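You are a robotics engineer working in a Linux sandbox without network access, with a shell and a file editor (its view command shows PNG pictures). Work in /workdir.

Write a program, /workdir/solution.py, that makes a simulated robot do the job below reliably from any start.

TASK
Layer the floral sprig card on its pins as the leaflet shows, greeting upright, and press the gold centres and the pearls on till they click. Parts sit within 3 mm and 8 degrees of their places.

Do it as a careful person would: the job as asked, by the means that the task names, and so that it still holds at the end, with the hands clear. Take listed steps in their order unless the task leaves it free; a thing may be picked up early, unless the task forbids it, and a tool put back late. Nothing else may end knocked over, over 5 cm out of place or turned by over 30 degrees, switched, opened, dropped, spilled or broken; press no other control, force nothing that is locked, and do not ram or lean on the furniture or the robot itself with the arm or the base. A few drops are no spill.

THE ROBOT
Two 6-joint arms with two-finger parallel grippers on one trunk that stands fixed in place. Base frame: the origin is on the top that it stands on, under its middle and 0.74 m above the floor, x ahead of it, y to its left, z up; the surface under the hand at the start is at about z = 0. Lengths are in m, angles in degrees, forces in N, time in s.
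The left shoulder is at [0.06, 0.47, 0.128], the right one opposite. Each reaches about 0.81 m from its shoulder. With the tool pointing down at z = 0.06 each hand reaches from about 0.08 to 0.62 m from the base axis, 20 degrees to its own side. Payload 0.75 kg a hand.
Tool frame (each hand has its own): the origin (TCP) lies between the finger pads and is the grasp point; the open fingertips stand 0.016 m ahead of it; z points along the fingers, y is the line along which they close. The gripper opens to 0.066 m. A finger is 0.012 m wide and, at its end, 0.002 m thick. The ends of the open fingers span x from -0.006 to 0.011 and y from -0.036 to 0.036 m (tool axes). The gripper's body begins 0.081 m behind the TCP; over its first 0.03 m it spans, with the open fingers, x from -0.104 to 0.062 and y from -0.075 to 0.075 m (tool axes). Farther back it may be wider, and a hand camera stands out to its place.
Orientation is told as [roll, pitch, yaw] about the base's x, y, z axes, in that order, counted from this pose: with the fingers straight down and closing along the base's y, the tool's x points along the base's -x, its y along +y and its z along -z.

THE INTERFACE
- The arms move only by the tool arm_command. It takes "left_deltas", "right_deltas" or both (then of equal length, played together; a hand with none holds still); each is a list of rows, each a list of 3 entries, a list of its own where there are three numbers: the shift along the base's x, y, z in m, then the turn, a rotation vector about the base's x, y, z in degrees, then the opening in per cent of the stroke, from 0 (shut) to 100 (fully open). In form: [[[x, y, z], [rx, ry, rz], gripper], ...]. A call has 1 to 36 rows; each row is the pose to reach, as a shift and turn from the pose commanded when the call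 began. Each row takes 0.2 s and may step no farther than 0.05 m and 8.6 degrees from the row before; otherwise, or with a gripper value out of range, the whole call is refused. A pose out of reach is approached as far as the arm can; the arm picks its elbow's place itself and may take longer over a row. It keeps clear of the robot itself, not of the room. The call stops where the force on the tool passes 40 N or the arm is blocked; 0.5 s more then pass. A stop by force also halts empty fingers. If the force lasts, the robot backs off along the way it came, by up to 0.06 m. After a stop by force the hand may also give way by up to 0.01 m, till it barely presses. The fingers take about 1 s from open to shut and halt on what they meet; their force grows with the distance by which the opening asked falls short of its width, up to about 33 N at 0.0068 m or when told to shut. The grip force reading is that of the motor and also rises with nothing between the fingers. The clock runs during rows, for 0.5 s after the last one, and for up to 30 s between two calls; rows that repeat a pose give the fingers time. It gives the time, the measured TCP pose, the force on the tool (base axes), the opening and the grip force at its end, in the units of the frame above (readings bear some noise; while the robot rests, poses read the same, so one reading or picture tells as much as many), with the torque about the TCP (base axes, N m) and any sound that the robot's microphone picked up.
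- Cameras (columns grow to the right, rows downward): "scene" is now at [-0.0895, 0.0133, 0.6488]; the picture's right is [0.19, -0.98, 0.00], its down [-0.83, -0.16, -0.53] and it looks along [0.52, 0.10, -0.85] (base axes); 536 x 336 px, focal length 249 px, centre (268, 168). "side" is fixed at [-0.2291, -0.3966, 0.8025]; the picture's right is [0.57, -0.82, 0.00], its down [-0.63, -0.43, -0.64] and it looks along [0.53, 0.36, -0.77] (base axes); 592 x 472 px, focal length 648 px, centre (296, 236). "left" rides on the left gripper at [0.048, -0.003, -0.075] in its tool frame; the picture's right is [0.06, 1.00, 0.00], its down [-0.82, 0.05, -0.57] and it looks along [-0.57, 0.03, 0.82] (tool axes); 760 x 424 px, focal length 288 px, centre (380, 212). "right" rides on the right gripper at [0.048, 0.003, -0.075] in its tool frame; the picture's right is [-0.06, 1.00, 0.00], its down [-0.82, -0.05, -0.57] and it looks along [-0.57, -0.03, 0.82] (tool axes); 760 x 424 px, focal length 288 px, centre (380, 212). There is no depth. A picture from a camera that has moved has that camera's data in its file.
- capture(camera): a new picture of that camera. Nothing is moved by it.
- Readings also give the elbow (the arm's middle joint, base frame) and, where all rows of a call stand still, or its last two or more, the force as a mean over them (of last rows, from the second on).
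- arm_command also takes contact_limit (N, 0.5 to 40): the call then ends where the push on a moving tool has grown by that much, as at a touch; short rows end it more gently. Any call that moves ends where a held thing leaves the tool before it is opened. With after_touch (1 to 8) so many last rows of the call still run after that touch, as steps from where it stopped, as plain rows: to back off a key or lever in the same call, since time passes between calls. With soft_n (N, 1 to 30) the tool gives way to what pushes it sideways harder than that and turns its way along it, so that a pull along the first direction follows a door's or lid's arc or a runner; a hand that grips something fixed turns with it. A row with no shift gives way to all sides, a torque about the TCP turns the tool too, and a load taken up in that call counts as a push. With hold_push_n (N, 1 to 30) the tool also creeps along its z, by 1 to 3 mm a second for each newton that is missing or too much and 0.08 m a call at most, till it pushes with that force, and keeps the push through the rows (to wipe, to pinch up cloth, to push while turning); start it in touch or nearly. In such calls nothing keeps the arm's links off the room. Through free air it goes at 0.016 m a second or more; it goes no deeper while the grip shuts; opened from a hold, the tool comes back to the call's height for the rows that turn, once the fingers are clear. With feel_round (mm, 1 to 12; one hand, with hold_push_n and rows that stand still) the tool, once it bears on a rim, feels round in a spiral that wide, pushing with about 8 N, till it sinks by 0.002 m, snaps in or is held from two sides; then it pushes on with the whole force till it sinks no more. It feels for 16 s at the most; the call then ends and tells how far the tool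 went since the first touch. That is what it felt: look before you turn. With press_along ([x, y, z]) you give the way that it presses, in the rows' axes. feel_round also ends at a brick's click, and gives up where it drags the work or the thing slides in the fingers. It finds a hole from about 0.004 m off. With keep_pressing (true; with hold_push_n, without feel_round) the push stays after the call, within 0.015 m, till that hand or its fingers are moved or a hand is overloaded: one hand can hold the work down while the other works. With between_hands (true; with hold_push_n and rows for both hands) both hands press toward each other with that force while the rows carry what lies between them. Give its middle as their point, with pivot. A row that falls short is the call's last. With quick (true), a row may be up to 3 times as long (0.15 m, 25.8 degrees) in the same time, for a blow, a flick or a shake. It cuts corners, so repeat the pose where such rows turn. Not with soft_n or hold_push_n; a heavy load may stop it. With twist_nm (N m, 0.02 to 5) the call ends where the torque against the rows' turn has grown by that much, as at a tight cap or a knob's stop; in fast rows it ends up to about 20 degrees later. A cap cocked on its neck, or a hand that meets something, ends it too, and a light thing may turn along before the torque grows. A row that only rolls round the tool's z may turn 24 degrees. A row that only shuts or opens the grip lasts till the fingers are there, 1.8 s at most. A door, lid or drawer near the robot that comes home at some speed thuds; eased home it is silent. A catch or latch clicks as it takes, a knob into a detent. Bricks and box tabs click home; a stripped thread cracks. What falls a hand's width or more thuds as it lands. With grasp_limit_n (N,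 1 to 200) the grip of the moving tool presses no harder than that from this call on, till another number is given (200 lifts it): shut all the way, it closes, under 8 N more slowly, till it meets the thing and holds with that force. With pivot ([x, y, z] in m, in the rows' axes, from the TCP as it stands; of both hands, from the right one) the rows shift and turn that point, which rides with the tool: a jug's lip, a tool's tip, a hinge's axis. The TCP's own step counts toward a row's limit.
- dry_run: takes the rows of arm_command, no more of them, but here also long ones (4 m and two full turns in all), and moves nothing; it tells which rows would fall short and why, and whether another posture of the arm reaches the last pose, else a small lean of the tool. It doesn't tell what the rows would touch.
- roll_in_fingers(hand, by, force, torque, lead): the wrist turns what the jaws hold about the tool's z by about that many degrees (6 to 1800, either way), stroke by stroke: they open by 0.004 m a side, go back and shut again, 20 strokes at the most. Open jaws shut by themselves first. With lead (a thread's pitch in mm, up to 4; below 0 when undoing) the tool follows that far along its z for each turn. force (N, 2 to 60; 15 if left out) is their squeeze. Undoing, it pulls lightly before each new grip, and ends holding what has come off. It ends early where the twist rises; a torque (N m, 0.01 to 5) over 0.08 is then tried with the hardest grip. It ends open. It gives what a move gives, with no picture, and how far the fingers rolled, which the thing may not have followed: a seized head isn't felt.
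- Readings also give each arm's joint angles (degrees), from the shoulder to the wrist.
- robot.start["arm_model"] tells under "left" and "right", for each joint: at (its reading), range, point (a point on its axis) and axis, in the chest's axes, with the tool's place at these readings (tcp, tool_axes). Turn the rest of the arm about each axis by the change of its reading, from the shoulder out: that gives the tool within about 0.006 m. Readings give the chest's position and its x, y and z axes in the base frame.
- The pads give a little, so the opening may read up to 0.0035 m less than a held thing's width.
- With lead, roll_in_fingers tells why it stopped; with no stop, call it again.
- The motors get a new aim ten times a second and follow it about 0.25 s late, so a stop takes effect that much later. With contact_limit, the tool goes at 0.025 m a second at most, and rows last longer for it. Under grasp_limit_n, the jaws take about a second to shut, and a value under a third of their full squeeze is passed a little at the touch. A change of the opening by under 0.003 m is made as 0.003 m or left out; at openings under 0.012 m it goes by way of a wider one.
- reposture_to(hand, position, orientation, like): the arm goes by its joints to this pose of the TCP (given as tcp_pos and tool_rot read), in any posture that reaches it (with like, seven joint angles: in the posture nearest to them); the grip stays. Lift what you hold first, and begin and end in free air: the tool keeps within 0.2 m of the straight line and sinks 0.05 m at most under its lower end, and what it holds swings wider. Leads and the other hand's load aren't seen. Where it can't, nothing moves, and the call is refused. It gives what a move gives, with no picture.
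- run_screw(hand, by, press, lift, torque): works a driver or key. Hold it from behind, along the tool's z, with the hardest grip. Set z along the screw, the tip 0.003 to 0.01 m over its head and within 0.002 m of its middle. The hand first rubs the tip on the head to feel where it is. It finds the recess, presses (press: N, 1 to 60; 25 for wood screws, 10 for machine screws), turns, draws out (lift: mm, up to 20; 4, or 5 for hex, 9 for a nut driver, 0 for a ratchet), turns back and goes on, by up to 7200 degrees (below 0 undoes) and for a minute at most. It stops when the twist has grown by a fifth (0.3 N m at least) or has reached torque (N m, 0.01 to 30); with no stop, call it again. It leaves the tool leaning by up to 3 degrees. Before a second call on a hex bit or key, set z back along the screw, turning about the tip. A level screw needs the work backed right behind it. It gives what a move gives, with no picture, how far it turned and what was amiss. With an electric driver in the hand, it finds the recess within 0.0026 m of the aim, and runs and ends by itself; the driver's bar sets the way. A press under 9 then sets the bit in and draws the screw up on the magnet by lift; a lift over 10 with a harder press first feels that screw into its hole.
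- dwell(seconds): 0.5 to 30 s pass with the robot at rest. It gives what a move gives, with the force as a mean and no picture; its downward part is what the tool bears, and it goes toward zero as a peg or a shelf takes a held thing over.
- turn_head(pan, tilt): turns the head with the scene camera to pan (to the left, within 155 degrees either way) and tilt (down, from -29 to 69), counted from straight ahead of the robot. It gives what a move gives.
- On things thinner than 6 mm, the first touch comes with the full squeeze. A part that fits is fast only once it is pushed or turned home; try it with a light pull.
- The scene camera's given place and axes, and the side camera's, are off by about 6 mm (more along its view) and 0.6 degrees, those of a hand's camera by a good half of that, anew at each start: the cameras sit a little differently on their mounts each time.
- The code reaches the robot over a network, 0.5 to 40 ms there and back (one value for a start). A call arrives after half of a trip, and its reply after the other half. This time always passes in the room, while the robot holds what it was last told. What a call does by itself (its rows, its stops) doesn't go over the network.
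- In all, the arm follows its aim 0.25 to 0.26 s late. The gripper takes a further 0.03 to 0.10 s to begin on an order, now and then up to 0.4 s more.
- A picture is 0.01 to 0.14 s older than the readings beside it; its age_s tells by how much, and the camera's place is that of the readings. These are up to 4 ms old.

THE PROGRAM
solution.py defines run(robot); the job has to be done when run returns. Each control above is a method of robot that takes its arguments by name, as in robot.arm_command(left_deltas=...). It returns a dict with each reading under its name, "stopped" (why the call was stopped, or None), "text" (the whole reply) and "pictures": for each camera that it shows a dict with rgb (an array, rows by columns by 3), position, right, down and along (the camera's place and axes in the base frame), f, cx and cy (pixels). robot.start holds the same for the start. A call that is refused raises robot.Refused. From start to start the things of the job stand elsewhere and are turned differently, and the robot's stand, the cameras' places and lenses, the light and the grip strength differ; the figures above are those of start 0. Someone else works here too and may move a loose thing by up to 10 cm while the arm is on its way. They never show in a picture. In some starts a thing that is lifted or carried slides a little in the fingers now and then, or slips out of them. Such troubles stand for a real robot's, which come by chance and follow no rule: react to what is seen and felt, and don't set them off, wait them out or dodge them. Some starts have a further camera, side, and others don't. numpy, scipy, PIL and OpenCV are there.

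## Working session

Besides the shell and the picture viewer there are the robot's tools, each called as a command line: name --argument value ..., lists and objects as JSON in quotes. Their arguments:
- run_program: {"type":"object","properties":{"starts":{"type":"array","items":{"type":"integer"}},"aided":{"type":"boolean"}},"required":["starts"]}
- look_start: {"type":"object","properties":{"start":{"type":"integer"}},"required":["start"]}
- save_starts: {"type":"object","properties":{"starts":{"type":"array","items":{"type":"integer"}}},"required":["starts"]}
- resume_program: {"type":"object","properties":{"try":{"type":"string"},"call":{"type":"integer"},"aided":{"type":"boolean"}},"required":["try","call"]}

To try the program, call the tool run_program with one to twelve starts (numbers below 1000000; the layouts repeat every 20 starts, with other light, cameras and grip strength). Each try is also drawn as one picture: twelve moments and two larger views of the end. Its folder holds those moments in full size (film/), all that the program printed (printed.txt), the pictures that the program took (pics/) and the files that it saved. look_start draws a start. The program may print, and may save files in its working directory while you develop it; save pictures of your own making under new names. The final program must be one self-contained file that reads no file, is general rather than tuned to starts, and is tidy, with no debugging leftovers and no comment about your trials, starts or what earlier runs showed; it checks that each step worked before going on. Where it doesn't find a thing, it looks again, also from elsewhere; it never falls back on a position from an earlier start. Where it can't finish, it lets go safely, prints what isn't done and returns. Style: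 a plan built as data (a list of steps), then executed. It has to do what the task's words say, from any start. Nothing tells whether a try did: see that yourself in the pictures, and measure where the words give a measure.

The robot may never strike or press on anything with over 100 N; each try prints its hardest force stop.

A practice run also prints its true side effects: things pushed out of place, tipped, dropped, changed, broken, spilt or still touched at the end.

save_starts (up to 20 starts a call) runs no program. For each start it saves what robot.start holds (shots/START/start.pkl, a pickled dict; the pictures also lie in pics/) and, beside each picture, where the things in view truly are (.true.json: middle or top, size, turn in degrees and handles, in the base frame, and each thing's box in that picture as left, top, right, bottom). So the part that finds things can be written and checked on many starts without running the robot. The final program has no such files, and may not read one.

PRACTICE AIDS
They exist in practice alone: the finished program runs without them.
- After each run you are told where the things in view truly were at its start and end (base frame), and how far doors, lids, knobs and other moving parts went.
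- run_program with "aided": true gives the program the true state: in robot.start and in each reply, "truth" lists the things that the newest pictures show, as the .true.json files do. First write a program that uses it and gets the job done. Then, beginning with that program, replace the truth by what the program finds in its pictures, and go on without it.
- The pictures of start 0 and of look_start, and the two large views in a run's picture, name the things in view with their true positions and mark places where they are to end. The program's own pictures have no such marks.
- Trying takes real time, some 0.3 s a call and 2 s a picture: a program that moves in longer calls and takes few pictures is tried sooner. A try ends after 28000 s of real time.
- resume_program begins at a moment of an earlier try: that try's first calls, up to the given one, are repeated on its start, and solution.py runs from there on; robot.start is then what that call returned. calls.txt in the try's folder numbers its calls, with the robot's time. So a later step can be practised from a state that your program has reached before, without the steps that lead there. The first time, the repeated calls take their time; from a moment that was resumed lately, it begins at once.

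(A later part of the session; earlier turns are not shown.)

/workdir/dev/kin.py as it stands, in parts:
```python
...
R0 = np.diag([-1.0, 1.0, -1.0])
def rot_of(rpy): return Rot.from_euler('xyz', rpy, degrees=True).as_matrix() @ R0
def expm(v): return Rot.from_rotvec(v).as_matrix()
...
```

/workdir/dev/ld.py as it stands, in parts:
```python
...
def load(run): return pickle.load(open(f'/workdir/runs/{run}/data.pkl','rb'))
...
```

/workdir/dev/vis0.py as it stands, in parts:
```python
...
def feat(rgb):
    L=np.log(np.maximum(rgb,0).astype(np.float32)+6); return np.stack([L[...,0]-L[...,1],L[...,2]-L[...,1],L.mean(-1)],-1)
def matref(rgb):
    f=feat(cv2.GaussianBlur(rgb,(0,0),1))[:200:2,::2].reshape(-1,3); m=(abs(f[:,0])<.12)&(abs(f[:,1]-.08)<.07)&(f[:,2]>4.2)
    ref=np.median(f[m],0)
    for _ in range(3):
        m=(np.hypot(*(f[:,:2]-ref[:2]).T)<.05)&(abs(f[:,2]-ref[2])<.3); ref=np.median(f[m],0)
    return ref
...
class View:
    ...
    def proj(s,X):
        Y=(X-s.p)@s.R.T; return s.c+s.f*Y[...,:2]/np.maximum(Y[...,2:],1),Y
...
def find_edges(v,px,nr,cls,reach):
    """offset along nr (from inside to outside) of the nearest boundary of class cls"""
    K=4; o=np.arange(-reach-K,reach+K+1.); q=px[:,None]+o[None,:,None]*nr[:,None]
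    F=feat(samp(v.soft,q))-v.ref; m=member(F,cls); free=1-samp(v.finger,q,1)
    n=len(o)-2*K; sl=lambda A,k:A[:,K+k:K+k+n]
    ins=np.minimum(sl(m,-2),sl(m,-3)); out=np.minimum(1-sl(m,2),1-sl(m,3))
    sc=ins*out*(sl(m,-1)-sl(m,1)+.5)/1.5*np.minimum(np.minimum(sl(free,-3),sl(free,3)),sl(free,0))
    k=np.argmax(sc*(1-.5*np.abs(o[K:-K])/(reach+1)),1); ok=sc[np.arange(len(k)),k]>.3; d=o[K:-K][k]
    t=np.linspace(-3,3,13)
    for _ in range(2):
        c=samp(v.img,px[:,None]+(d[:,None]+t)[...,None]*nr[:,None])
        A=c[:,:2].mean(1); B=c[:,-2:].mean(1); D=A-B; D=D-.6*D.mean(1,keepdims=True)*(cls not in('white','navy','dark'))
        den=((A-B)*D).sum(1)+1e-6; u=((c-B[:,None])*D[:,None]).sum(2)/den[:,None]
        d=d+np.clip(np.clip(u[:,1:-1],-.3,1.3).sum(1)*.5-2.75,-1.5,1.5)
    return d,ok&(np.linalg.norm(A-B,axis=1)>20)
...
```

View /workdir/v/a.png

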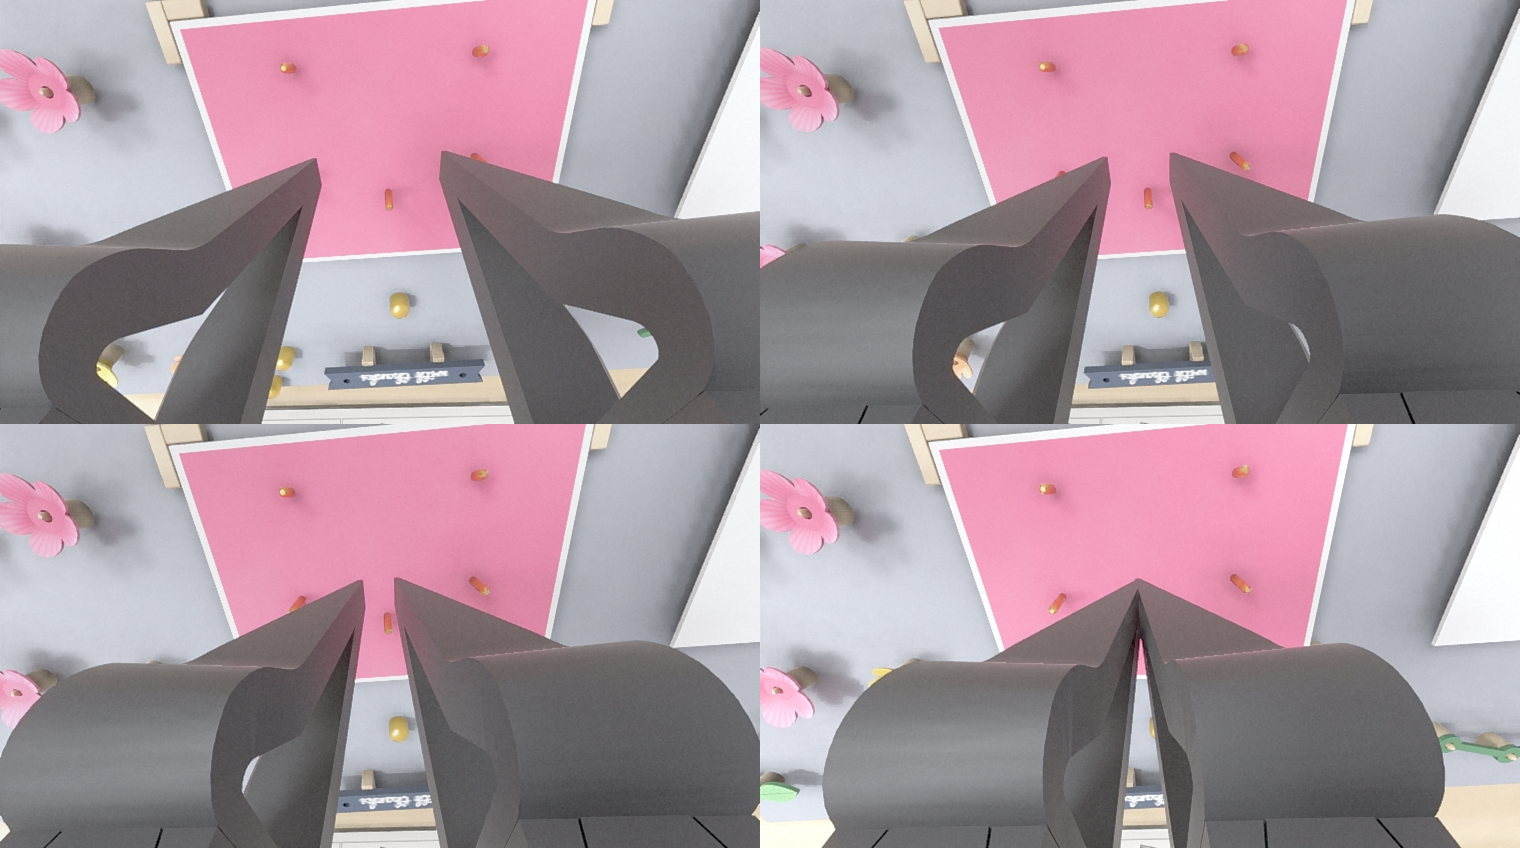

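View /workdir/v/b.png

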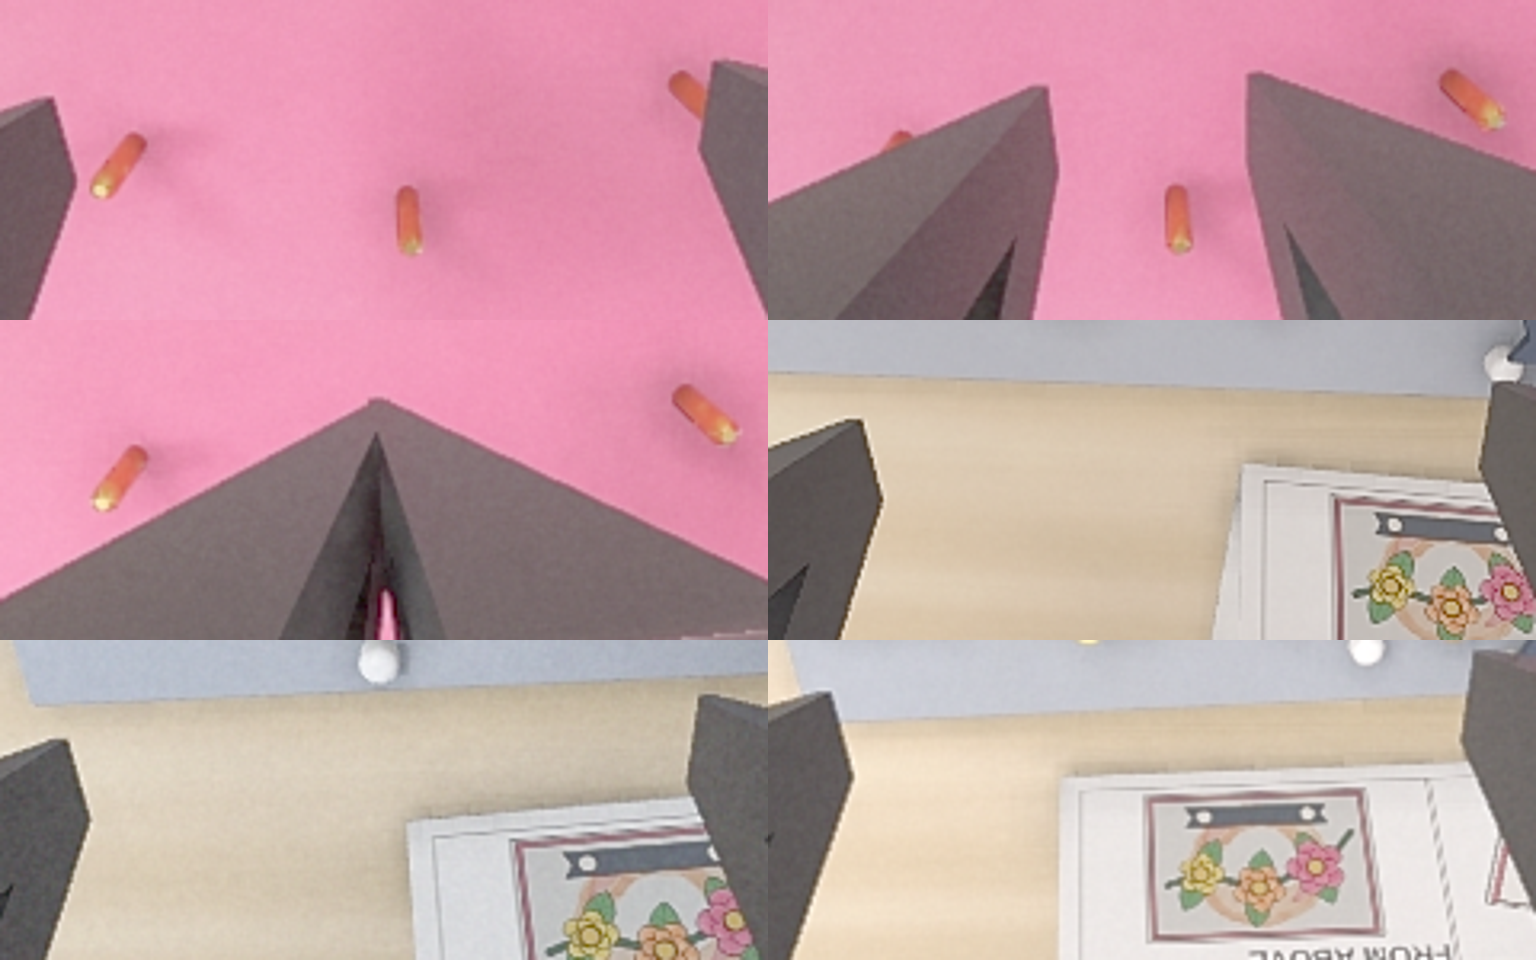

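```bash
cd /workdir/dev; cat > fing.py <<'EOF'
from ld import *; from vis0 import *
from scipy.optimize import least_squares
np.set_printoptions(precision=2,suppress=True,linewidth=200)
S=[pickle.load(open(f'../shots/{s}/start.pkl','rb')) for s in range(20)]
for h in('left','right'):
    A=[];B=[]
    for st in S:
        p=st['pictures'][h]; tR=rot_of(st[h+'_tool_rot']); A.append(tR.T@(p['position']-np.array(st[h+'_tcp_pos']))*1e3); B.append(np.array([p['right'],p['down'],p['along']])@tR)
    print(h,np.mean(A,0),np.std(A,0),np.round(np.mean(B,0),4).tolist(),np.std(B,0).max())
obs=[]
def add(key,p,st,h):
    tR=rot_of(st[h+'_tool_rot']); v=View(p,matref(p['rgb'])); v.finger[:]=0
    obs.append((key,v,v.R0@tR,tR.T@(v.p0-np.array(st[h+'_tcp_pos'])*1e3),st[h+'_width']*1e3))
for s,st in enumerate(S):
    for k,h in enumerate(('right','left')): add(2*s+k,st['pictures'][h],st,h)
P=load('005_start0')[1]
for p in P[50:55]+[P[56]]: add(0,p,p['st'],'right')
Q=np.array([[14,14,-12],[5,1.2,16],[5,0,16],[-5,0,16],[-15,0,-14.]]); MT=np.zeros((40,6))
def pts(Q,w):
    X=[];T=[]
    for sg in(-1,1):
        q=Q*[1,sg,1]+[0,sg*w/2,0]
        for a,b,s in((0,1,np.linspace(0.1,.92,14)),(2,3,np.linspace(.15,.85,8)),(3,4,np.linspace(.08,1,14))):
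            X.append(q[a]+s[:,None]*(q[b]-q[a])); T.append(np.tile((q[b]-q[a])*sg,(len(s),1)))
    return np.vstack(X),np.vstack(T)
def pr(o,X,m):
    _,v,R,p,w=o; v.R=R@expm(np.radians(m[3:])); v.p=p+m[:3]; return v.proj(X)[0]
for reach,sc in[(25,8),(20,5),(12,3),(8,2),(5,1),(3,.5),(3,.3)]:
    ms=[]
    for o in obs:
        X,T=pts(Q,o[4]); px=pr(o,X,MT[o[0]]); t=pr(o,X+.01*T,MT[o[0]])-px; t/=np.linalg.norm(t,axis=1)[:,None]; nr=np.c_[-t[:,1],t[:,0]]
        d,ok=find_edges(o[1],px,nr,'finger',min(reach,int(o[4]*1.2))); ms.append((px+d[:,None]*nr,nr,ok))
    Q0=Q.copy()
    def res(x):
        q=x[:15].reshape(5,3); m=x[15:].reshape(40,6); r=[]
        for o,(t,nr,ok) in zip(obs,ms): r.append(((t-pr(o,pts(q,o[4])[0],m[o[0]]))*nr).sum(1)[ok])
        r=np.concatenate(r)/sc; r=np.sign(r)*np.sqrt(np.log1p(r*r)); return np.r_[r,(m/[2,2,2,.25,.25,.25]).ravel()*.5,(q-Q0).ravel()/4,(q[1,[0,2]]-q[2,[0,2]])*20,(q[2,2]-q[3,2])*2,(q[[0,4],2]-[-12,-14])*5]
    x=least_squares(res,np.r_[Q.ravel(),MT.ravel()],max_nfev=6).x; Q=x[:15].reshape(5,3); MT=x[15:].reshape(40,6)
    r=np.concatenate([((t-pr(o,pts(Q,o[4])[0],MT[o[0]]))*nr).sum(1)[ok] for o,(t,nr,ok) in zip(obs,ms)]); print(len(r),np.median(abs(r)),Q.ravel(),flush=True)
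print(MT.std(0),MT[::2].mean(0),MT[1::2].mean(0),abs(MT).max(0)); print(MT[:4])
print([(int(ok.sum()),round(float(np.median(abs(((t-pr(o,pts(Q,o[4])[0],MT[o[0]]))*nr).sum(1)[ok]))),2)) for o,(t,nr,ok) in zip(obs,ms)])
EOF
sed -i "s/cls not in('white','navy','dark')/cls not in('white','navy','dark','finger')/" vis0.py; time python3 fing.py
```

```text
left [ 48.16  -2.96 -74.69] [1.24 1.09 0.32] [[0.0596, 0.9982, -0.0003], [-0.8168, 0.0486, -0.5749], [-0.5739, 0.0345, 0.8182]] 0.0010657541373880173
right [ 48.     2.92 -74.3 ] [0.2  0.2  0.16] [[-0.0599, 0.9982, -0.0002], [-0.8166, -0.0491, -0.5751], [-0.5741, -0.0343, 0.8181]] 0.001047398982854374
2754 1.0541836648241714 [ 10.07  17.82 -12.02   7.73   5.54  15.77   7.73  -0.74  15.77  -3.75   1.16  15.79 -15.99   4.59 -14.  ]
2863 1.2910454958797115 [  9.66  16.88 -12.02   5.05   6.94  19.01   5.05   0.81  19.01  -3.05   1.15  19.1  -16.55   5.22 -14.  ]
2818 0.8946368330874717 [ 16.02  -1.3  -12.02   5.13   4.59  21.63   5.13   1.69  21.63  -4.54   1.96  21.62 -15.79   4.69 -14.  ]
2775 0.49548419680027955 [ 14.46   2.44 -11.97   5.99   3.57  21.43   5.99   1.84  21.43  -4.25   1.84  21.34 -15.17   4.42 -14.  ]
2762 0.31651246122224197 [ 12.93   4.89 -11.96   6.78   2.44  21.61   6.78   1.82  21.61  -3.84   1.59  21.1  -15.03   4.31 -14.05]
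2652 0.18477933261787055 [ 12.44   5.6  -11.99   6.8    2.46  21.08   6.8    1.6   21.08  -3.59   1.42  20.65 -15.21   4.4  -14.02]
2597 0.15902829255255743 [ 12.59   5.38 -12.     6.27   3.26  21.     6.27   1.59  20.99  -3.6    1.43  20.63 -15.18   4.4  -14.01]
[3.59 2.11 4.05 0.25 0.4  0.33] [ 0.01 -0.14  0.8  -0.01  0.12 -0.12] [ 0.03 -0.53 -0.57 -0.02 -0.13  0.01] [11.29  4.33 14.13  0.91  1.07  1.1 ]
[[-1.58 -2.55  4.79  0.91 -0.4   1.1 ]
 [-2.07 -2.16 -1.16 -0.24 -0.7  -0.27]
 [ 1.01 -1.37  1.35 -0.48  0.26 -0.56]
 [ 2.08 -4.33  0.37 -0.02 -0.41  0.47]]
[(59, 0.5), (70, 0.15), (56, 0.2), (70, 0.16), (61, 0.13), (72, 0.23), (63, 0.14), (43, 0.17), (61, 0.11), (70, 0.12), (52, 0.09), (71, 0.15), (61, 0.21), (56, 0.12), (64, 0.15), (72, 0.12), (54, 0.1), (58, 0.19), (67, 0.17), (55, 0.16), (58, 0.15), (68, 0.21), (59, 0.18), (60, 0.17), (45, 0.19), (50, 0.13), (44, 0.12), (66, 0.13), (63, 0.23), (72, 0.15), (64, 0.12), (70, 0.22), (56, 0.08), (57, 0.26), (59, 0.08), (55, 0.17), (52, 0.23), (63, 0.12), (38, 0.1), (65, 0.12), (62, 0.29), (23, 0.71), (7, 0.53), (18, 3.79), (18, 0.35), (70, 0.19)]
real	1m25.844s
user	1m18.055s
sys	0m1.096s
```

```bash
cd /workdir/dev; python3 - <<'EOF'
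s=open('fing.py').read()
s=s.replace("v=View(p,matref(p['rgb']))","v=View(p,matref(p['rgb']) if 'tag' not in p else np.array([-.03,.08,5.1]))")
s=s.replace("Q=np.array([[14,14,-12],[5,1.2,16],[5,0,16],[-5,0,16],[-15,0,-14.]]); MT=np.zeros((40,6))","Q=np.array([[13,12,-12],[4.7,1.2,16],[4.7,0.2,16],[-4.7,0,16],[-15,3,-14.]]); MT=np.zeros((40,6)); MT[0,:3]=[-4.9,0,4.1]")
s=s.replace("(q[2,2]-q[3,2])*2,","(q[2,2]-q[3,2])*2,(q[2,[0,2]]+q[3,[0,2]]-[0,32])*20,(q[1,1]-q[2,1]-1)*5,")
s=s.replace("(m/[2,2,2,.25,.25,.25]).ravel()*.5","(m/[3.5,3.5,3.5,.3,.3,.3]).ravel()*.7")
s=s.replace("r=np.concatenate(r)/sc;","r=np.concatenate(r+r[40:]*6)/sc;")
open('fing.py','w').write(s)
EOF
time python3 fing.py | tail -9
```

```text
2603 0.220986635783619 [ 10.81  15.08 -11.99   5.07   2.52  16.06   5.07   1.47  16.06  -5.06   1.41  15.95 -14.81   3.82 -14.03]
2433 0.13098582690634863 [ 11.1   14.22 -12.01   5.25   2.32  15.9    5.25   1.31  15.9   -5.24   1.38  16.11 -15.02   3.81 -14.01]
2407 0.11671437415789511 [ 10.88  14.94 -12.     5.27   2.25  15.91   5.26   1.32  15.91  -5.26   1.38  16.1  -14.92   3.75 -14.01]
[3.56 2.19 4.3  0.19 0.25 0.35] [-1.82 -0.25 -2.74 -0.04  0.12 -0.13] [-1.4  -0.66 -3.85 -0.02 -0.03  0.11] [10.9   4.73 10.54  0.53  0.56  0.9 ]
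[[-2.77 -1.81  0.61  0.53  0.08  0.9 ]
 [-3.54 -2.55 -5.29 -0.08 -0.45 -0.13]
 [-0.91 -2.3  -3.24 -0.19  0.05 -0.11]
 [ 1.07 -3.75 -3.57 -0.22  0.27  0.25]]
[(60, 0.63), (50, 0.1), (41, 0.07), (46, 0.07), (62, 0.1), (48, 0.11), (57, 0.97), (45, 0.11), (66, 0.1), (49, 0.07), (58, 0.12), (55, 0.29), (72, 0.08), (71, 0.1), (61, 0.11), (48, 0.12), (71, 0.09), (70, 0.11), (50, 0.09), (55, 0.1), (47, 0.1), (58, 0.59), (64, 0.08), (52, 0.21), (38, 0.08), (58, 0.12), (33, 0.09), (49, 0.07), (65, 0.14), (58, 0.45), (56, 0.09), (50, 0.11), (71, 0.1), (72, 0.22), (68, 0.07), (54, 0.16), (52, 0.1), (56, 0.08), (35, 0.22), (52, 0.3), (42, 0.14), (18, 0.93), (22, 0.61), (19, 1.03), (38, 0.79), (45, 0.17)]
real	0m56.465s
user	1m4.833s
sys	0m0.986s
```

```bash
cd /workdir/dev; python3 -c "
from ld import *; from vis0 import *
np.set_printoptions(precision=2,suppress=True,linewidth=200)
log,P=load('005_start0'); ref=np.array([-.03,.08,5.1])
F=feat(cv2.GaussianBlur(P[53]['rgb'],(0,0),1))-ref
for x,y in [(300,185),(330,175),(345,175),(335,220),(415,175),(450,180),(420,220),(200,300),(380,120),(380,280),(320,300)]: print(x,y,F[y,x],P[53]['rgb'][y,x])
for s in (2,3,5,14,18):
    im=np.array(Image.open(f'../shots/{s}/pics/000_right.png'))[...,:3]; r=matref(im); F=feat(cv2.GaussianBlur(im,(0,0),1))-r
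    print(s,r,[F[y,x] for x,y in [(240,190),(265,190),(520,185),(100,260)]])
"
```

```text
300 185 [ 0.28 -0.06 -0.87] [76 59 59]
330 175 [ 0.39  0.01 -0.94] [72 48 53]
345 175 [ 0.53  0.07 -0.95] [79 46 55]
335 220 [ 0.4   0.02 -1.09] [67 46 51]
415 175 [ 0.45  0.02 -0.77] [92 59 65]
450 180 [ 0.31 -0.03 -0.93] [70 51 53]
420 220 [ 0.57  0.09 -0.77] [92 52 62]
200 300 [ 0.1  -0.03 -1.4 ] [39 35 38]
380 120 [ 0.8   0.23 -0.09] [218  98 136]
380 280 [-0.01  0.    0.1 ] [164 169 186]
320 300 [ 0.08 -0.04 -1.08] [50 47 48]
2 [-0.06  0.11  4.97] [array([ 0.11, -0.03, -1.29], dtype=float32), array([ 0.08, -0.09, -1.22], dtype=float32), array([ 0.1 , -0.13, -1.14], dtype=float32), array([ 0.12, -0.05, -1.47], dtype=float32)]
3 [-0.01  0.07  5.01] [array([ 0.12, -0.05, -1.23], dtype=float32), array([ 0.12, -0.07, -1.19], dtype=float32), array([ 0.08, -0.09, -0.97], dtype=float32), array([ 0.11, -0.07, -1.34], dtype=float32)]
5 [0.   0.08 5.09] [array([ 0.09, -0.03, -1.24], dtype=float32), array([ 0.08, -0.1 , -1.22], dtype=float32), array([ 0.13, -0.09, -1.01], dtype=float32), array([ 0.1 , -0.05, -1.39], dtype=float32)]
14 [-0.03  0.03  5.19] [array([ 0.11, -0.03, -1.31], dtype=float32), array([ 0.11, -0.08, -1.33], dtype=float32), array([ 0.07, -0.12, -1.07], dtype=float32), array([ 0.1 , -0.01, -1.47], dtype=float32)]
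18 [0.04 0.03 4.81] [array([ 0.14, -0.26, -0.03], dtype=float32), array([ 0.09, -0.1 , -1.05], dtype=float32), array([ 0.22, -0.05, -0.94], dtype=float32), array([ 0.14, -0.21, -0.63], dtype=float32)]
```

```bash
cd /workdir; ls; ls dev runs shots/0 shots/0/pics; cat dev/base0.py; cat dev/ld.py; cat dev/kin.py
```

```text
dev
mont.py
pics
runs
shots
solution.py
start0
v
dev:
an1.py
an2.py
an3.py
an4.py
ba.pkl
ba.py
ba2.pkl
ba2.py
base0.py
col.py
fing.py
kin.py
ld.py
rect.py
vis0.py

runs:
002_start7
003_start0
004_start0
005_start0

shots/0:
pics
start.pkl

shots/0/pics:
000_left.json
000_left.png
000_left.true.json
000_right.json
000_right.png
000_right.true.json
000_scene.json
000_scene.png
000_scene.true.json
000_side.json
000_side.png
000_side.true.json
import numpy as np, pickle, time
from scipy.spatial.transform import Rotation as Rot

R0 = np.diag([-1.0, 1.0, -1.0])
def rot_of(rpy): return Rot.from_euler('xyz', rpy, degrees=True).as_matrix() @ R0
def rz(a): return Rot.from_euler('z', a, degrees=True).as_matrix()
def ry(a): return Rot.from_euler('y', a, degrees=True).as_matrix()
def rx(a): return Rot.from_euler('x', a, degrees=True).as_matrix()

class Dev:
    def __init__(s, robot):
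        s.r = robot; s.st = robot.start; s.log = []; s.pics = []
        s.cmd = {h: s.pose(h) for h in ('left', 'right')}
        s.g = {'left': 100, 'right': 100}
    def pose(s, h): return np.array(s.st[h + '_tcp_pos']), rot_of(s.st[h + '_tool_rot'])
    def go(s, h, p, R=None, g=None, step=0.03, hold=0, quiet=False, **kw):
        p0, Rc = s.cmd[h]
        if R is None: R = Rc
        if g is not None: s.g[h] = g
        d = np.array(p) - p0
        rv = Rot.from_matrix(R @ Rc.T).as_rotvec(degrees=True)
        n = int(max(np.linalg.norm(d) / step, np.linalg.norm(rv) / 7, 0)) + 1
        rows = [[(d * k / n).tolist(), (rv * k / n).tolist(), s.g[h]] for k in range(1, n + 1)]
        rows += [rows[-1]] * hold
        s.st = s.r.arm_command(**{h + '_deltas': rows}, **kw)
        s.cmd[h] = (np.array(p, float), R)
        s.log.append((h, np.array(p, float), R, s.g[h], {k: v for k, v in s.st.items() if k not in ('pictures',)}))
        if not quiet: print(h, np.round(p, 4), s.st[h + '_tcp_pos'], s.st[h + '_tool_rot'], s.st[h + '_contact_force'], s.st[h+'_width'], s.st['stopped'], '|', ' '.join(l for l in s.st['text'].split('\n') if not l.startswith(('left', 'right', 'chest', 'head', 'clock'))))
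        return s.st
    def shot(s, cam, tag=''):
        c = s.r.capture(camera=cam)
        p = dict(c['pictures'][cam]); p['tag'] = tag; p['cam'] = cam; p['st'] = {k: v for k, v in s.st.items() if k not in ('pictures','truth')}; p['truth'] = c.get('truth'); p['nlog'] = len(s.log)
        s.pics.append(p)
        return p
    def save(s):
        pickle.dump((s.log, s.pics), open('data.pkl', 'wb'))
import pickle, numpy as np, cv2
from PIL import Image
def load(run): return pickle.load(open(f'/workdir/runs/{run}/data.pkl','rb'))
def sheet(ims,out,cols=2,scale=1.0,rot=True,crop=None):
    L=[]
    for a in ims:
        i=Image.fromarray(np.ascontiguousarray(a))
        if crop: i=i.crop(crop)
        if rot: i=i.rotate(180)
        if scale!=1: i=i.resize((int(i.width*scale),int(i.height*scale)),Image.BICUBIC)
        L.append(i)
    w=max(i.width for i in L);h=max(i.height for i in L)
    W=Image.new('RGB',(w*cols,h*((len(L)+cols-1)//cols)))
    for j,i in enumerate(L): W.paste(i,((j%cols)*w,(j//cols)*h))
    W.save('/workdir/v/'+out+'.png')
def plot(panels,out,cols=3,W=560,H=380):
    ims=[]; COL=[(200,0,0),(0,140,0),(0,0,220),(200,120,0),(150,0,150),(0,150,150)]
    for title,series in panels:
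        im=np.full((H,W,3),255,np.uint8)
        X=np.concatenate([np.asarray(s[0],float) for s in series]);Y=np.concatenate([np.asarray(s[1],float) for s in series])
        x0,x1,y0,y1=X.min(),X.max()+1e-9,Y.min(),Y.max()+1e-9
        f=lambda x,y:(int(60+(x-x0)/(x1-x0)*(W-75)),int(H-30-(y-y0)/(y1-y0)*(H-55)))
        for t in np.linspace(0,1,5):
            cv2.line(im,f(x0,y0+t*(y1-y0)),f(x1,y0+t*(y1-y0)),(220,220,220)); cv2.putText(im,f'{y0+t*(y1-y0):.2f}',(0,f(x0,y0+t*(y1-y0))[1]),0,.4,(0,0,0))
            cv2.line(im,f(x0+t*(x1-x0),y0),f(x0+t*(x1-x0),y1),(220,220,220)); cv2.putText(im,f'{x0+t*(x1-x0):.2f}',(f(x0+t*(x1-x0),y0)[0]-25,H-10),0,.4,(0,0,0))
        for s,c in zip(series,COL*5):
            pts=[f(x,y) for x,y in zip(s[0],s[1])]
            if len(s)<3: cv2.polylines(im,[np.array(pts)],False,c,1,cv2.LINE_AA)
            for p in pts: cv2.circle(im,p,2,c,-1)
        cv2.putText(im,title,(60,15),0,.5,(0,0,0)); ims.append(im)
    sheet(ims,out,cols,rot=False)
import numpy as np, pickle
from scipy.spatial.transform import Rotation as Rot
R0 = np.diag([-1.0, 1.0, -1.0])
def rot_of(rpy): return Rot.from_euler('xyz', rpy, degrees=True).as_matrix() @ R0
def expm(v): return Rot.from_rotvec(v).as_matrix()
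def logm(R): return Rot.from_matrix(R).as_rotvec()
class Chain:
    def __init__(s, start, hand):
        m = start['arm_model'][hand]; J = [0, 1, 3, 4, 5, 6]; s.J = J
        o = np.array(start['chest position']); A = np.array(start['chest axes']).T
        s.q0 = np.radians(np.array(m['at'])[J]); s.pt = np.array(m['point'])[J] @ A.T + o
        s.ax = np.array(m['axis'])[J] @ A.T; s.ax /= np.linalg.norm(s.ax, axis=1)[:, None]
        s.p0 = A @ m['tcp'] + o; s.R0 = Rot.from_matrix(A @ np.array(m['tool_axes']).T).as_matrix()
    def fk(s, q):
        R = np.eye(3); t = np.zeros(3); ax = []; pt = []
        for a, c, d in zip(s.ax, s.pt, q - s.q0):
            ax.append(R @ a); pt.append(R @ c + t)
            r = expm(a * d); t = t + R @ (c - r @ c); R = R @ r
        p = R @ s.p0 + t; ax = np.array(ax); pt = np.array(pt)
        s.last_pt = pt
        return p, R @ s.R0, np.vstack([np.cross(ax, p - pt).T, ax.T])
    def ik(s, p, R, q):
        q = q.copy()
        for _ in range(30):
            p1, R1, J = s.fk(q); e = np.r_[p - p1, logm(R @ R1.T)]
            if np.abs(e).max() < 1e-7: break
            q += np.clip(np.linalg.solve(J.T @ J + 1e-8 * np.eye(6), J.T @ e), -.3, .3)
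        return q
```

```bash
cd /workdir; cat dev/vis0.py; cat dev/ba2.py; cat dev/fing.py
```

```text
import numpy as np, cv2
from kin import *
def feat(rgb):
    L=np.log(np.maximum(rgb,0).astype(np.float32)+6); return np.stack([L[...,0]-L[...,1],L[...,2]-L[...,1],L.mean(-1)],-1)
def matref(rgb):
    f=feat(cv2.GaussianBlur(rgb,(0,0),1))[:200:2,::2].reshape(-1,3); m=(abs(f[:,0])<.12)&(abs(f[:,1]-.08)<.07)&(f[:,2]>4.2)
    ref=np.median(f[m],0)
    for _ in range(3):
        m=(np.hypot(*(f[:,:2]-ref[:2]).T)<.05)&(abs(f[:,2]-ref[2])<.3); ref=np.median(f[m],0)
    return ref
def ramp(x,a,b): return np.clip((x-a)/(b-a),0,1)
def band(x,a,b,s): return ramp(x,a-s,a+s)*ramp(x,b+s,b-s)
def member(F,c):
    a,b,l=F[...,0],F[...,1],F[...,2]; sat=np.hypot(a,b); hue=np.degrees(np.arctan2(b,a))
    if c=='pink': return band(hue,-8,40,5)*ramp(sat,.22,.42)
    if c=='orange': return band(hue,-60,-35,4)*ramp(sat,.35,.52)
    if c=='yellow': return band(hue,-95,-66,4)*ramp(sat,.42,.62)
    if c=='green': return band(hue,-155,-108,5)*ramp(sat,.18,.38)
    if c=='wood': return band(hue,-85,-40,5)*band(sat,.16,.55,.05)
    if c=='navy': return band(hue,95,150,10)*ramp(sat,.04,.1)*ramp(l,-.2,-.4)
    if c=='white': return ramp(sat,.25,.15)*ramp(l,0.0,.2)
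    if c=='finger': return ramp(l,-.75,-1.0)*ramp(sat,.5,.35)
    if c=='dark': return ramp(l,-.2,-.6)
class View:
    def __init__(s,pic,ref):
        s.img=pic['rgb'].astype(np.float32); s.soft=cv2.GaussianBlur(s.img,(0,0),.7); s.f=pic['f']; s.c=np.array([pic['cx'],pic['cy']])-.5; s.ref=ref
        s.R0=Rot.from_matrix(np.array([pic['right'],pic['down'],pic['along']])).as_matrix(); s.p0=np.array(pic['position'])*1e3
        s.R=s.R0.copy(); s.p=s.p0.copy()
        F=feat(s.soft)-ref; fm=(member(F,'finger')*(1-member(F,'navy'))>.5).astype(np.uint8)
        fm=cv2.morphologyEx(fm,cv2.MORPH_OPEN,np.ones((3,3))); n,lab,stt,_=cv2.connectedComponentsWithStats(fm)
        s.finger=cv2.dilate(((stt[:,4]>3000)&(np.arange(n)>0))[lab].astype(np.uint8),np.ones((3,3))).astype(np.float32)
    def proj(s,X):
        Y=(X-s.p)@s.R.T; return s.c+s.f*Y[...,:2]/np.maximum(Y[...,2:],1),Y
def samp(img,q,border=0): return cv2.remap(img,q[...,0].astype(np.float32),q[...,1].astype(np.float32),cv2.INTER_LINEAR,borderMode=cv2.BORDER_CONSTANT,borderValue=border)
def find_edges(v,px,nr,cls,reach):
    """offset along nr (from inside to outside) of the nearest boundary of class cls"""
    K=4; o=np.arange(-reach-K,reach+K+1.); q=px[:,None]+o[None,:,None]*nr[:,None]
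    F=feat(samp(v.soft,q))-v.ref; m=member(F,cls); free=1-samp(v.finger,q,1)
    n=len(o)-2*K; sl=lambda A,k:A[:,K+k:K+k+n]
    ins=np.minimum(sl(m,-2),sl(m,-3)); out=np.minimum(1-sl(m,2),1-sl(m,3))
    sc=ins*out*(sl(m,-1)-sl(m,1)+.5)/1.5*np.minimum(np.minimum(sl(free,-3),sl(free,3)),sl(free,0))
    k=np.argmax(sc*(1-.5*np.abs(o[K:-K])/(reach+1)),1); ok=sc[np.arange(len(k)),k]>.3; d=o[K:-K][k]
    t=np.linspace(-3,3,13)
    for _ in range(2):
        c=samp(v.img,px[:,None]+(d[:,None]+t)[...,None]*nr[:,None])
        A=c[:,:2].mean(1); B=c[:,-2:].mean(1); D=A-B; D=D-.6*D.mean(1,keepdims=True)*(cls not in('white','navy','dark','finger'))
        den=((A-B)*D).sum(1)+1e-6; u=((c-B[:,None])*D[:,None]).sum(2)/den[:,None]
        d=d+np.clip(np.clip(u[:,1:-1],-.3,1.3).sum(1)*.5-2.75,-1.5,1.5)
    return d,ok&(np.linalg.norm(A-B,axis=1)>20)
def poly(P,step):
    """closed ccw polygon (n,3) -> samples, tangents"""
    X=[];T=[]
    for a,b in zip(P,np.roll(P,-1,0)):
        L=np.linalg.norm(b-a); 
        n=step if isinstance(step,int) else max(1,int(round(L/step))); s=(np.arange(n)+.5)/n
        X.append(a+s[:,None]*(b-a)); T.append(np.tile((b-a)/L,(n,1)))
    return np.vstack(X),np.vstack(T)
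def silhouette(v,X,T,th,out=1):
    N=np.c_[T[:,1],-T[:,0],0*T[:,0]]*out; near=((v.p-X)*N).sum(1)>0
    X=X-near[:,None]*np.array([0,0,th]); px,Y=v.proj(X); t=v.proj(X+T*.1)[0]-px; t/=np.linalg.norm(t,axis=1)[:,None]+1e-12
    nr=np.c_[-t[:,1],t[:,0]]*out
    vis=(Y[:,2]>20)&(px[:,0]>4)&(px[:,0]<v.img.shape[1]-5)&(px[:,1]>4)&(px[:,1]<v.img.shape[0]-5)
    return X,px,nr,Y,vis,near
def camjac(v,Y,nr):
    g=np.c_[nr/Y[:,2:],-(nr*Y[:,:2]).sum(1)/Y[:,2]**2]*v.f
    return np.c_[g,np.cross(Y,g)]   # Y += t + w x Y
def step(v,x):
    dR=expm(x[3:]); v.R=dR@v.R; v.p=v.p-v.R.T@x[:3]
import ba; from ba import *
G0,poses=pickle.load(open('ba.pkl','rb')); G.update(G0)
for k in('f','k1','pcx','pcy'): G[k]=0
for i,w in enumerate([5,6.5,8.5,9.5,9.5,9,7.5,5.5,3]): G[f'lw{i}']=w
G['lL']=33
G.update(cx=208,cy=-10,l0x=167,l1x=255,l2x=343,l0y=-305,l1y=-305,l2y=-305,pz=25)
for k in BL: G[k+'x']=BL[k][0]; G[k+'y']=-226 if k[0]=='L' else -155
FIX={'cx','cy','l0x','l1x','l2x','pz','py','l1y','f','k1','pcx','pcy'}|{k+'x' for k in BL}; G['py']=220
P=load('005_start0')[1]; P4=load('004_start0')[1]; PP=P[48:49]+P[57:]+P4[5:22]
ref={'right':np.array([-.03,.08,5.1]),'left':np.array([-.02,.06,4.95])}
V=[View(p,ref[p['cam']]) for p in PP]
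for v,(R,p) in zip(V,poses): v.R=R;v.p=p
free=[k for k in G if k not in FIX]
for reach,sc in [(6,2),(5,1),(4,.7),(3,.5),(3,.4),(3,.4)]:
    M=model(G); Ms=[model({**G,k:G[k]+.01}) for k in free]; n=len(free); H=np.eye(n)*.02; b=np.zeros(n); keep=[]; allr=[]
    for v in V:
        fitcam(v,M,[(reach,sc)])
        ms=measure(v,M,reach); r,Y,nr=resid(v,M,ms); Jc=camjac(v,Y,nr); w=1/(1+(r/sc)**2)
        Jg=np.array([(r-resid(v,m,ms)[0])/.01 for m,k in zip(Ms,free)]).T
        A=np.linalg.inv(Jc.T@(Jc*w[:,None])+np.diag([.01]*3+[100]*3)); B=Jc.T@(Jg*w[:,None]); c=Jc.T@(w*r)
        H+=Jg.T@(Jg*w[:,None])-B.T@A@B; b+=Jg.T@(w*r)-B.T@A@c; keep.append((A,B,c)); allr.append(r)
    x=np.linalg.solve(H,b)
    for k,d in zip(free,x): G[k]+=d
    for v,(A,B,c) in zip(V,keep): step(v,A@(c-B@x))
print(np.median(abs(np.concatenate(allr))),{k:round(float(x),2) for k,x in G.items()})
M=model(G); out={}
for name,PP in (('005',P),('004',P4)):
  for i,p in enumerate(PP):
    v=View(p,ref[p['cam']])
    try: r=fitcam(v,M,[(40,15),(30,10),(20,6),(12,4),(8,2),(5,1),(3,.5),(3,.4),(3,.4)])
    except Exception: continue
    out[name,i]=(v.R,v.p,v.R0,v.p0,len(r),np.median(abs(r)))
pickle.dump((G,out),open('ba2.pkl','wb'))
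from ld import *; from vis0 import *
from scipy.optimize import least_squares
np.set_printoptions(precision=2,suppress=True,linewidth=200)
S=[pickle.load(open(f'../shots/{s}/start.pkl','rb')) for s in range(20)]
for h in('left','right'):
    A=[];B=[]
    for st in S:
        p=st['pictures'][h]; tR=rot_of(st[h+'_tool_rot']); A.append(tR.T@(p['position']-np.array(st[h+'_tcp_pos']))*1e3); B.append(np.array([p['right'],p['down'],p['along']])@tR)
    print(h,np.mean(A,0),np.std(A,0),np.round(np.mean(B,0),4).tolist(),np.std(B,0).max())
obs=[]
def add(key,p,st,h):
    tR=rot_of(st[h+'_tool_rot']); v=View(p,matref(p['rgb']) if 'tag' not in p else np.array([-.03,.08,5.1])); v.finger[:]=0
    obs.append((key,v,v.R0@tR,tR.T@(v.p0-np.array(st[h+'_tcp_pos'])*1e3),st[h+'_width']*1e3))
for s,st in enumerate(S):
    for k,h in enumerate(('right','left')): add(2*s+k,st['pictures'][h],st,h)
P=load('005_start0')[1]
for p in P[50:55]+[P[56]]: add(0,p,p['st'],'right')
Q=np.array([[13,12,-12],[4.7,1.2,16],[4.7,0.2,16],[-4.7,0,16],[-15,3,-14.]]); MT=np.zeros((40,6)); MT[0,:3]=[-4.9,0,4.1]
def pts(Q,w):
    X=[];T=[]
    for sg in(-1,1):
        q=Q*[1,sg,1]+[0,sg*w/2,0]
        for a,b,s in((0,1,np.linspace(0.1,.92,14)),(2,3,np.linspace(.15,.85,8)),(3,4,np.linspace(.08,1,14))):
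            X.append(q[a]+s[:,None]*(q[b]-q[a])); T.append(np.tile((q[b]-q[a])*sg,(len(s),1)))
    return np.vstack(X),np.vstack(T)
def pr(o,X,m):
    _,v,R,p,w=o; v.R=R@expm(np.radians(m[3:])); v.p=p+m[:3]; return v.proj(X)[0]
for reach,sc in[(25,8),(20,5),(12,3),(8,2),(5,1),(3,.5),(3,.3)]:
    ms=[]
    for o in obs:
        X,T=pts(Q,o[4]); px=pr(o,X,MT[o[0]]); t=pr(o,X+.01*T,MT[o[0]])-px; t/=np.linalg.norm(t,axis=1)[:,None]; nr=np.c_[-t[:,1],t[:,0]]
        d,ok=find_edges(o[1],px,nr,'finger',min(reach,int(o[4]*1.2))); ms.append((px+d[:,None]*nr,nr,ok))
    Q0=Q.copy()
    def res(x):
        q=x[:15].reshape(5,3); m=x[15:].reshape(40,6); r=[]
        for o,(t,nr,ok) in zip(obs,ms): r.append(((t-pr(o,pts(q,o[4])[0],m[o[0]]))*nr).sum(1)[ok])
        r=np.concatenate(r+r[40:]*6)/sc; r=np.sign(r)*np.sqrt(np.log1p(r*r)); return np.r_[r,(m/[3.5,3.5,3.5,.3,.3,.3]).ravel()*.7,(q-Q0).ravel()/4,(q[1,[0,2]]-q[2,[0,2]])*20,(q[2,2]-q[3,2])*2,(q[2,[0,2]]+q[3,[0,2]]-[0,32])*20,(q[1,1]-q[2,1]-1)*5,(q[[0,4],2]-[-12,-14])*5]
    x=least_squares(res,np.r_[Q.ravel(),MT.ravel()],max_nfev=6).x; Q=x[:15].reshape(5,3); MT=x[15:].reshape(40,6)
    r=np.concatenate([((t-pr(o,pts(Q,o[4])[0],MT[o[0]]))*nr).sum(1)[ok] for o,(t,nr,ok) in zip(obs,ms)]); print(len(r),np.median(abs(r)),Q.ravel(),flush=True)
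print(MT.std(0),MT[::2].mean(0),MT[1::2].mean(0),abs(MT).max(0)); print(MT[:4])
print([(int(ok.sum()),round(float(np.median(abs(((t-pr(o,pts(Q,o[4])[0],MT[o[0]]))*nr).sum(1)[ok]))),2)) for o,(t,nr,ok) in zip(obs,ms)])
```

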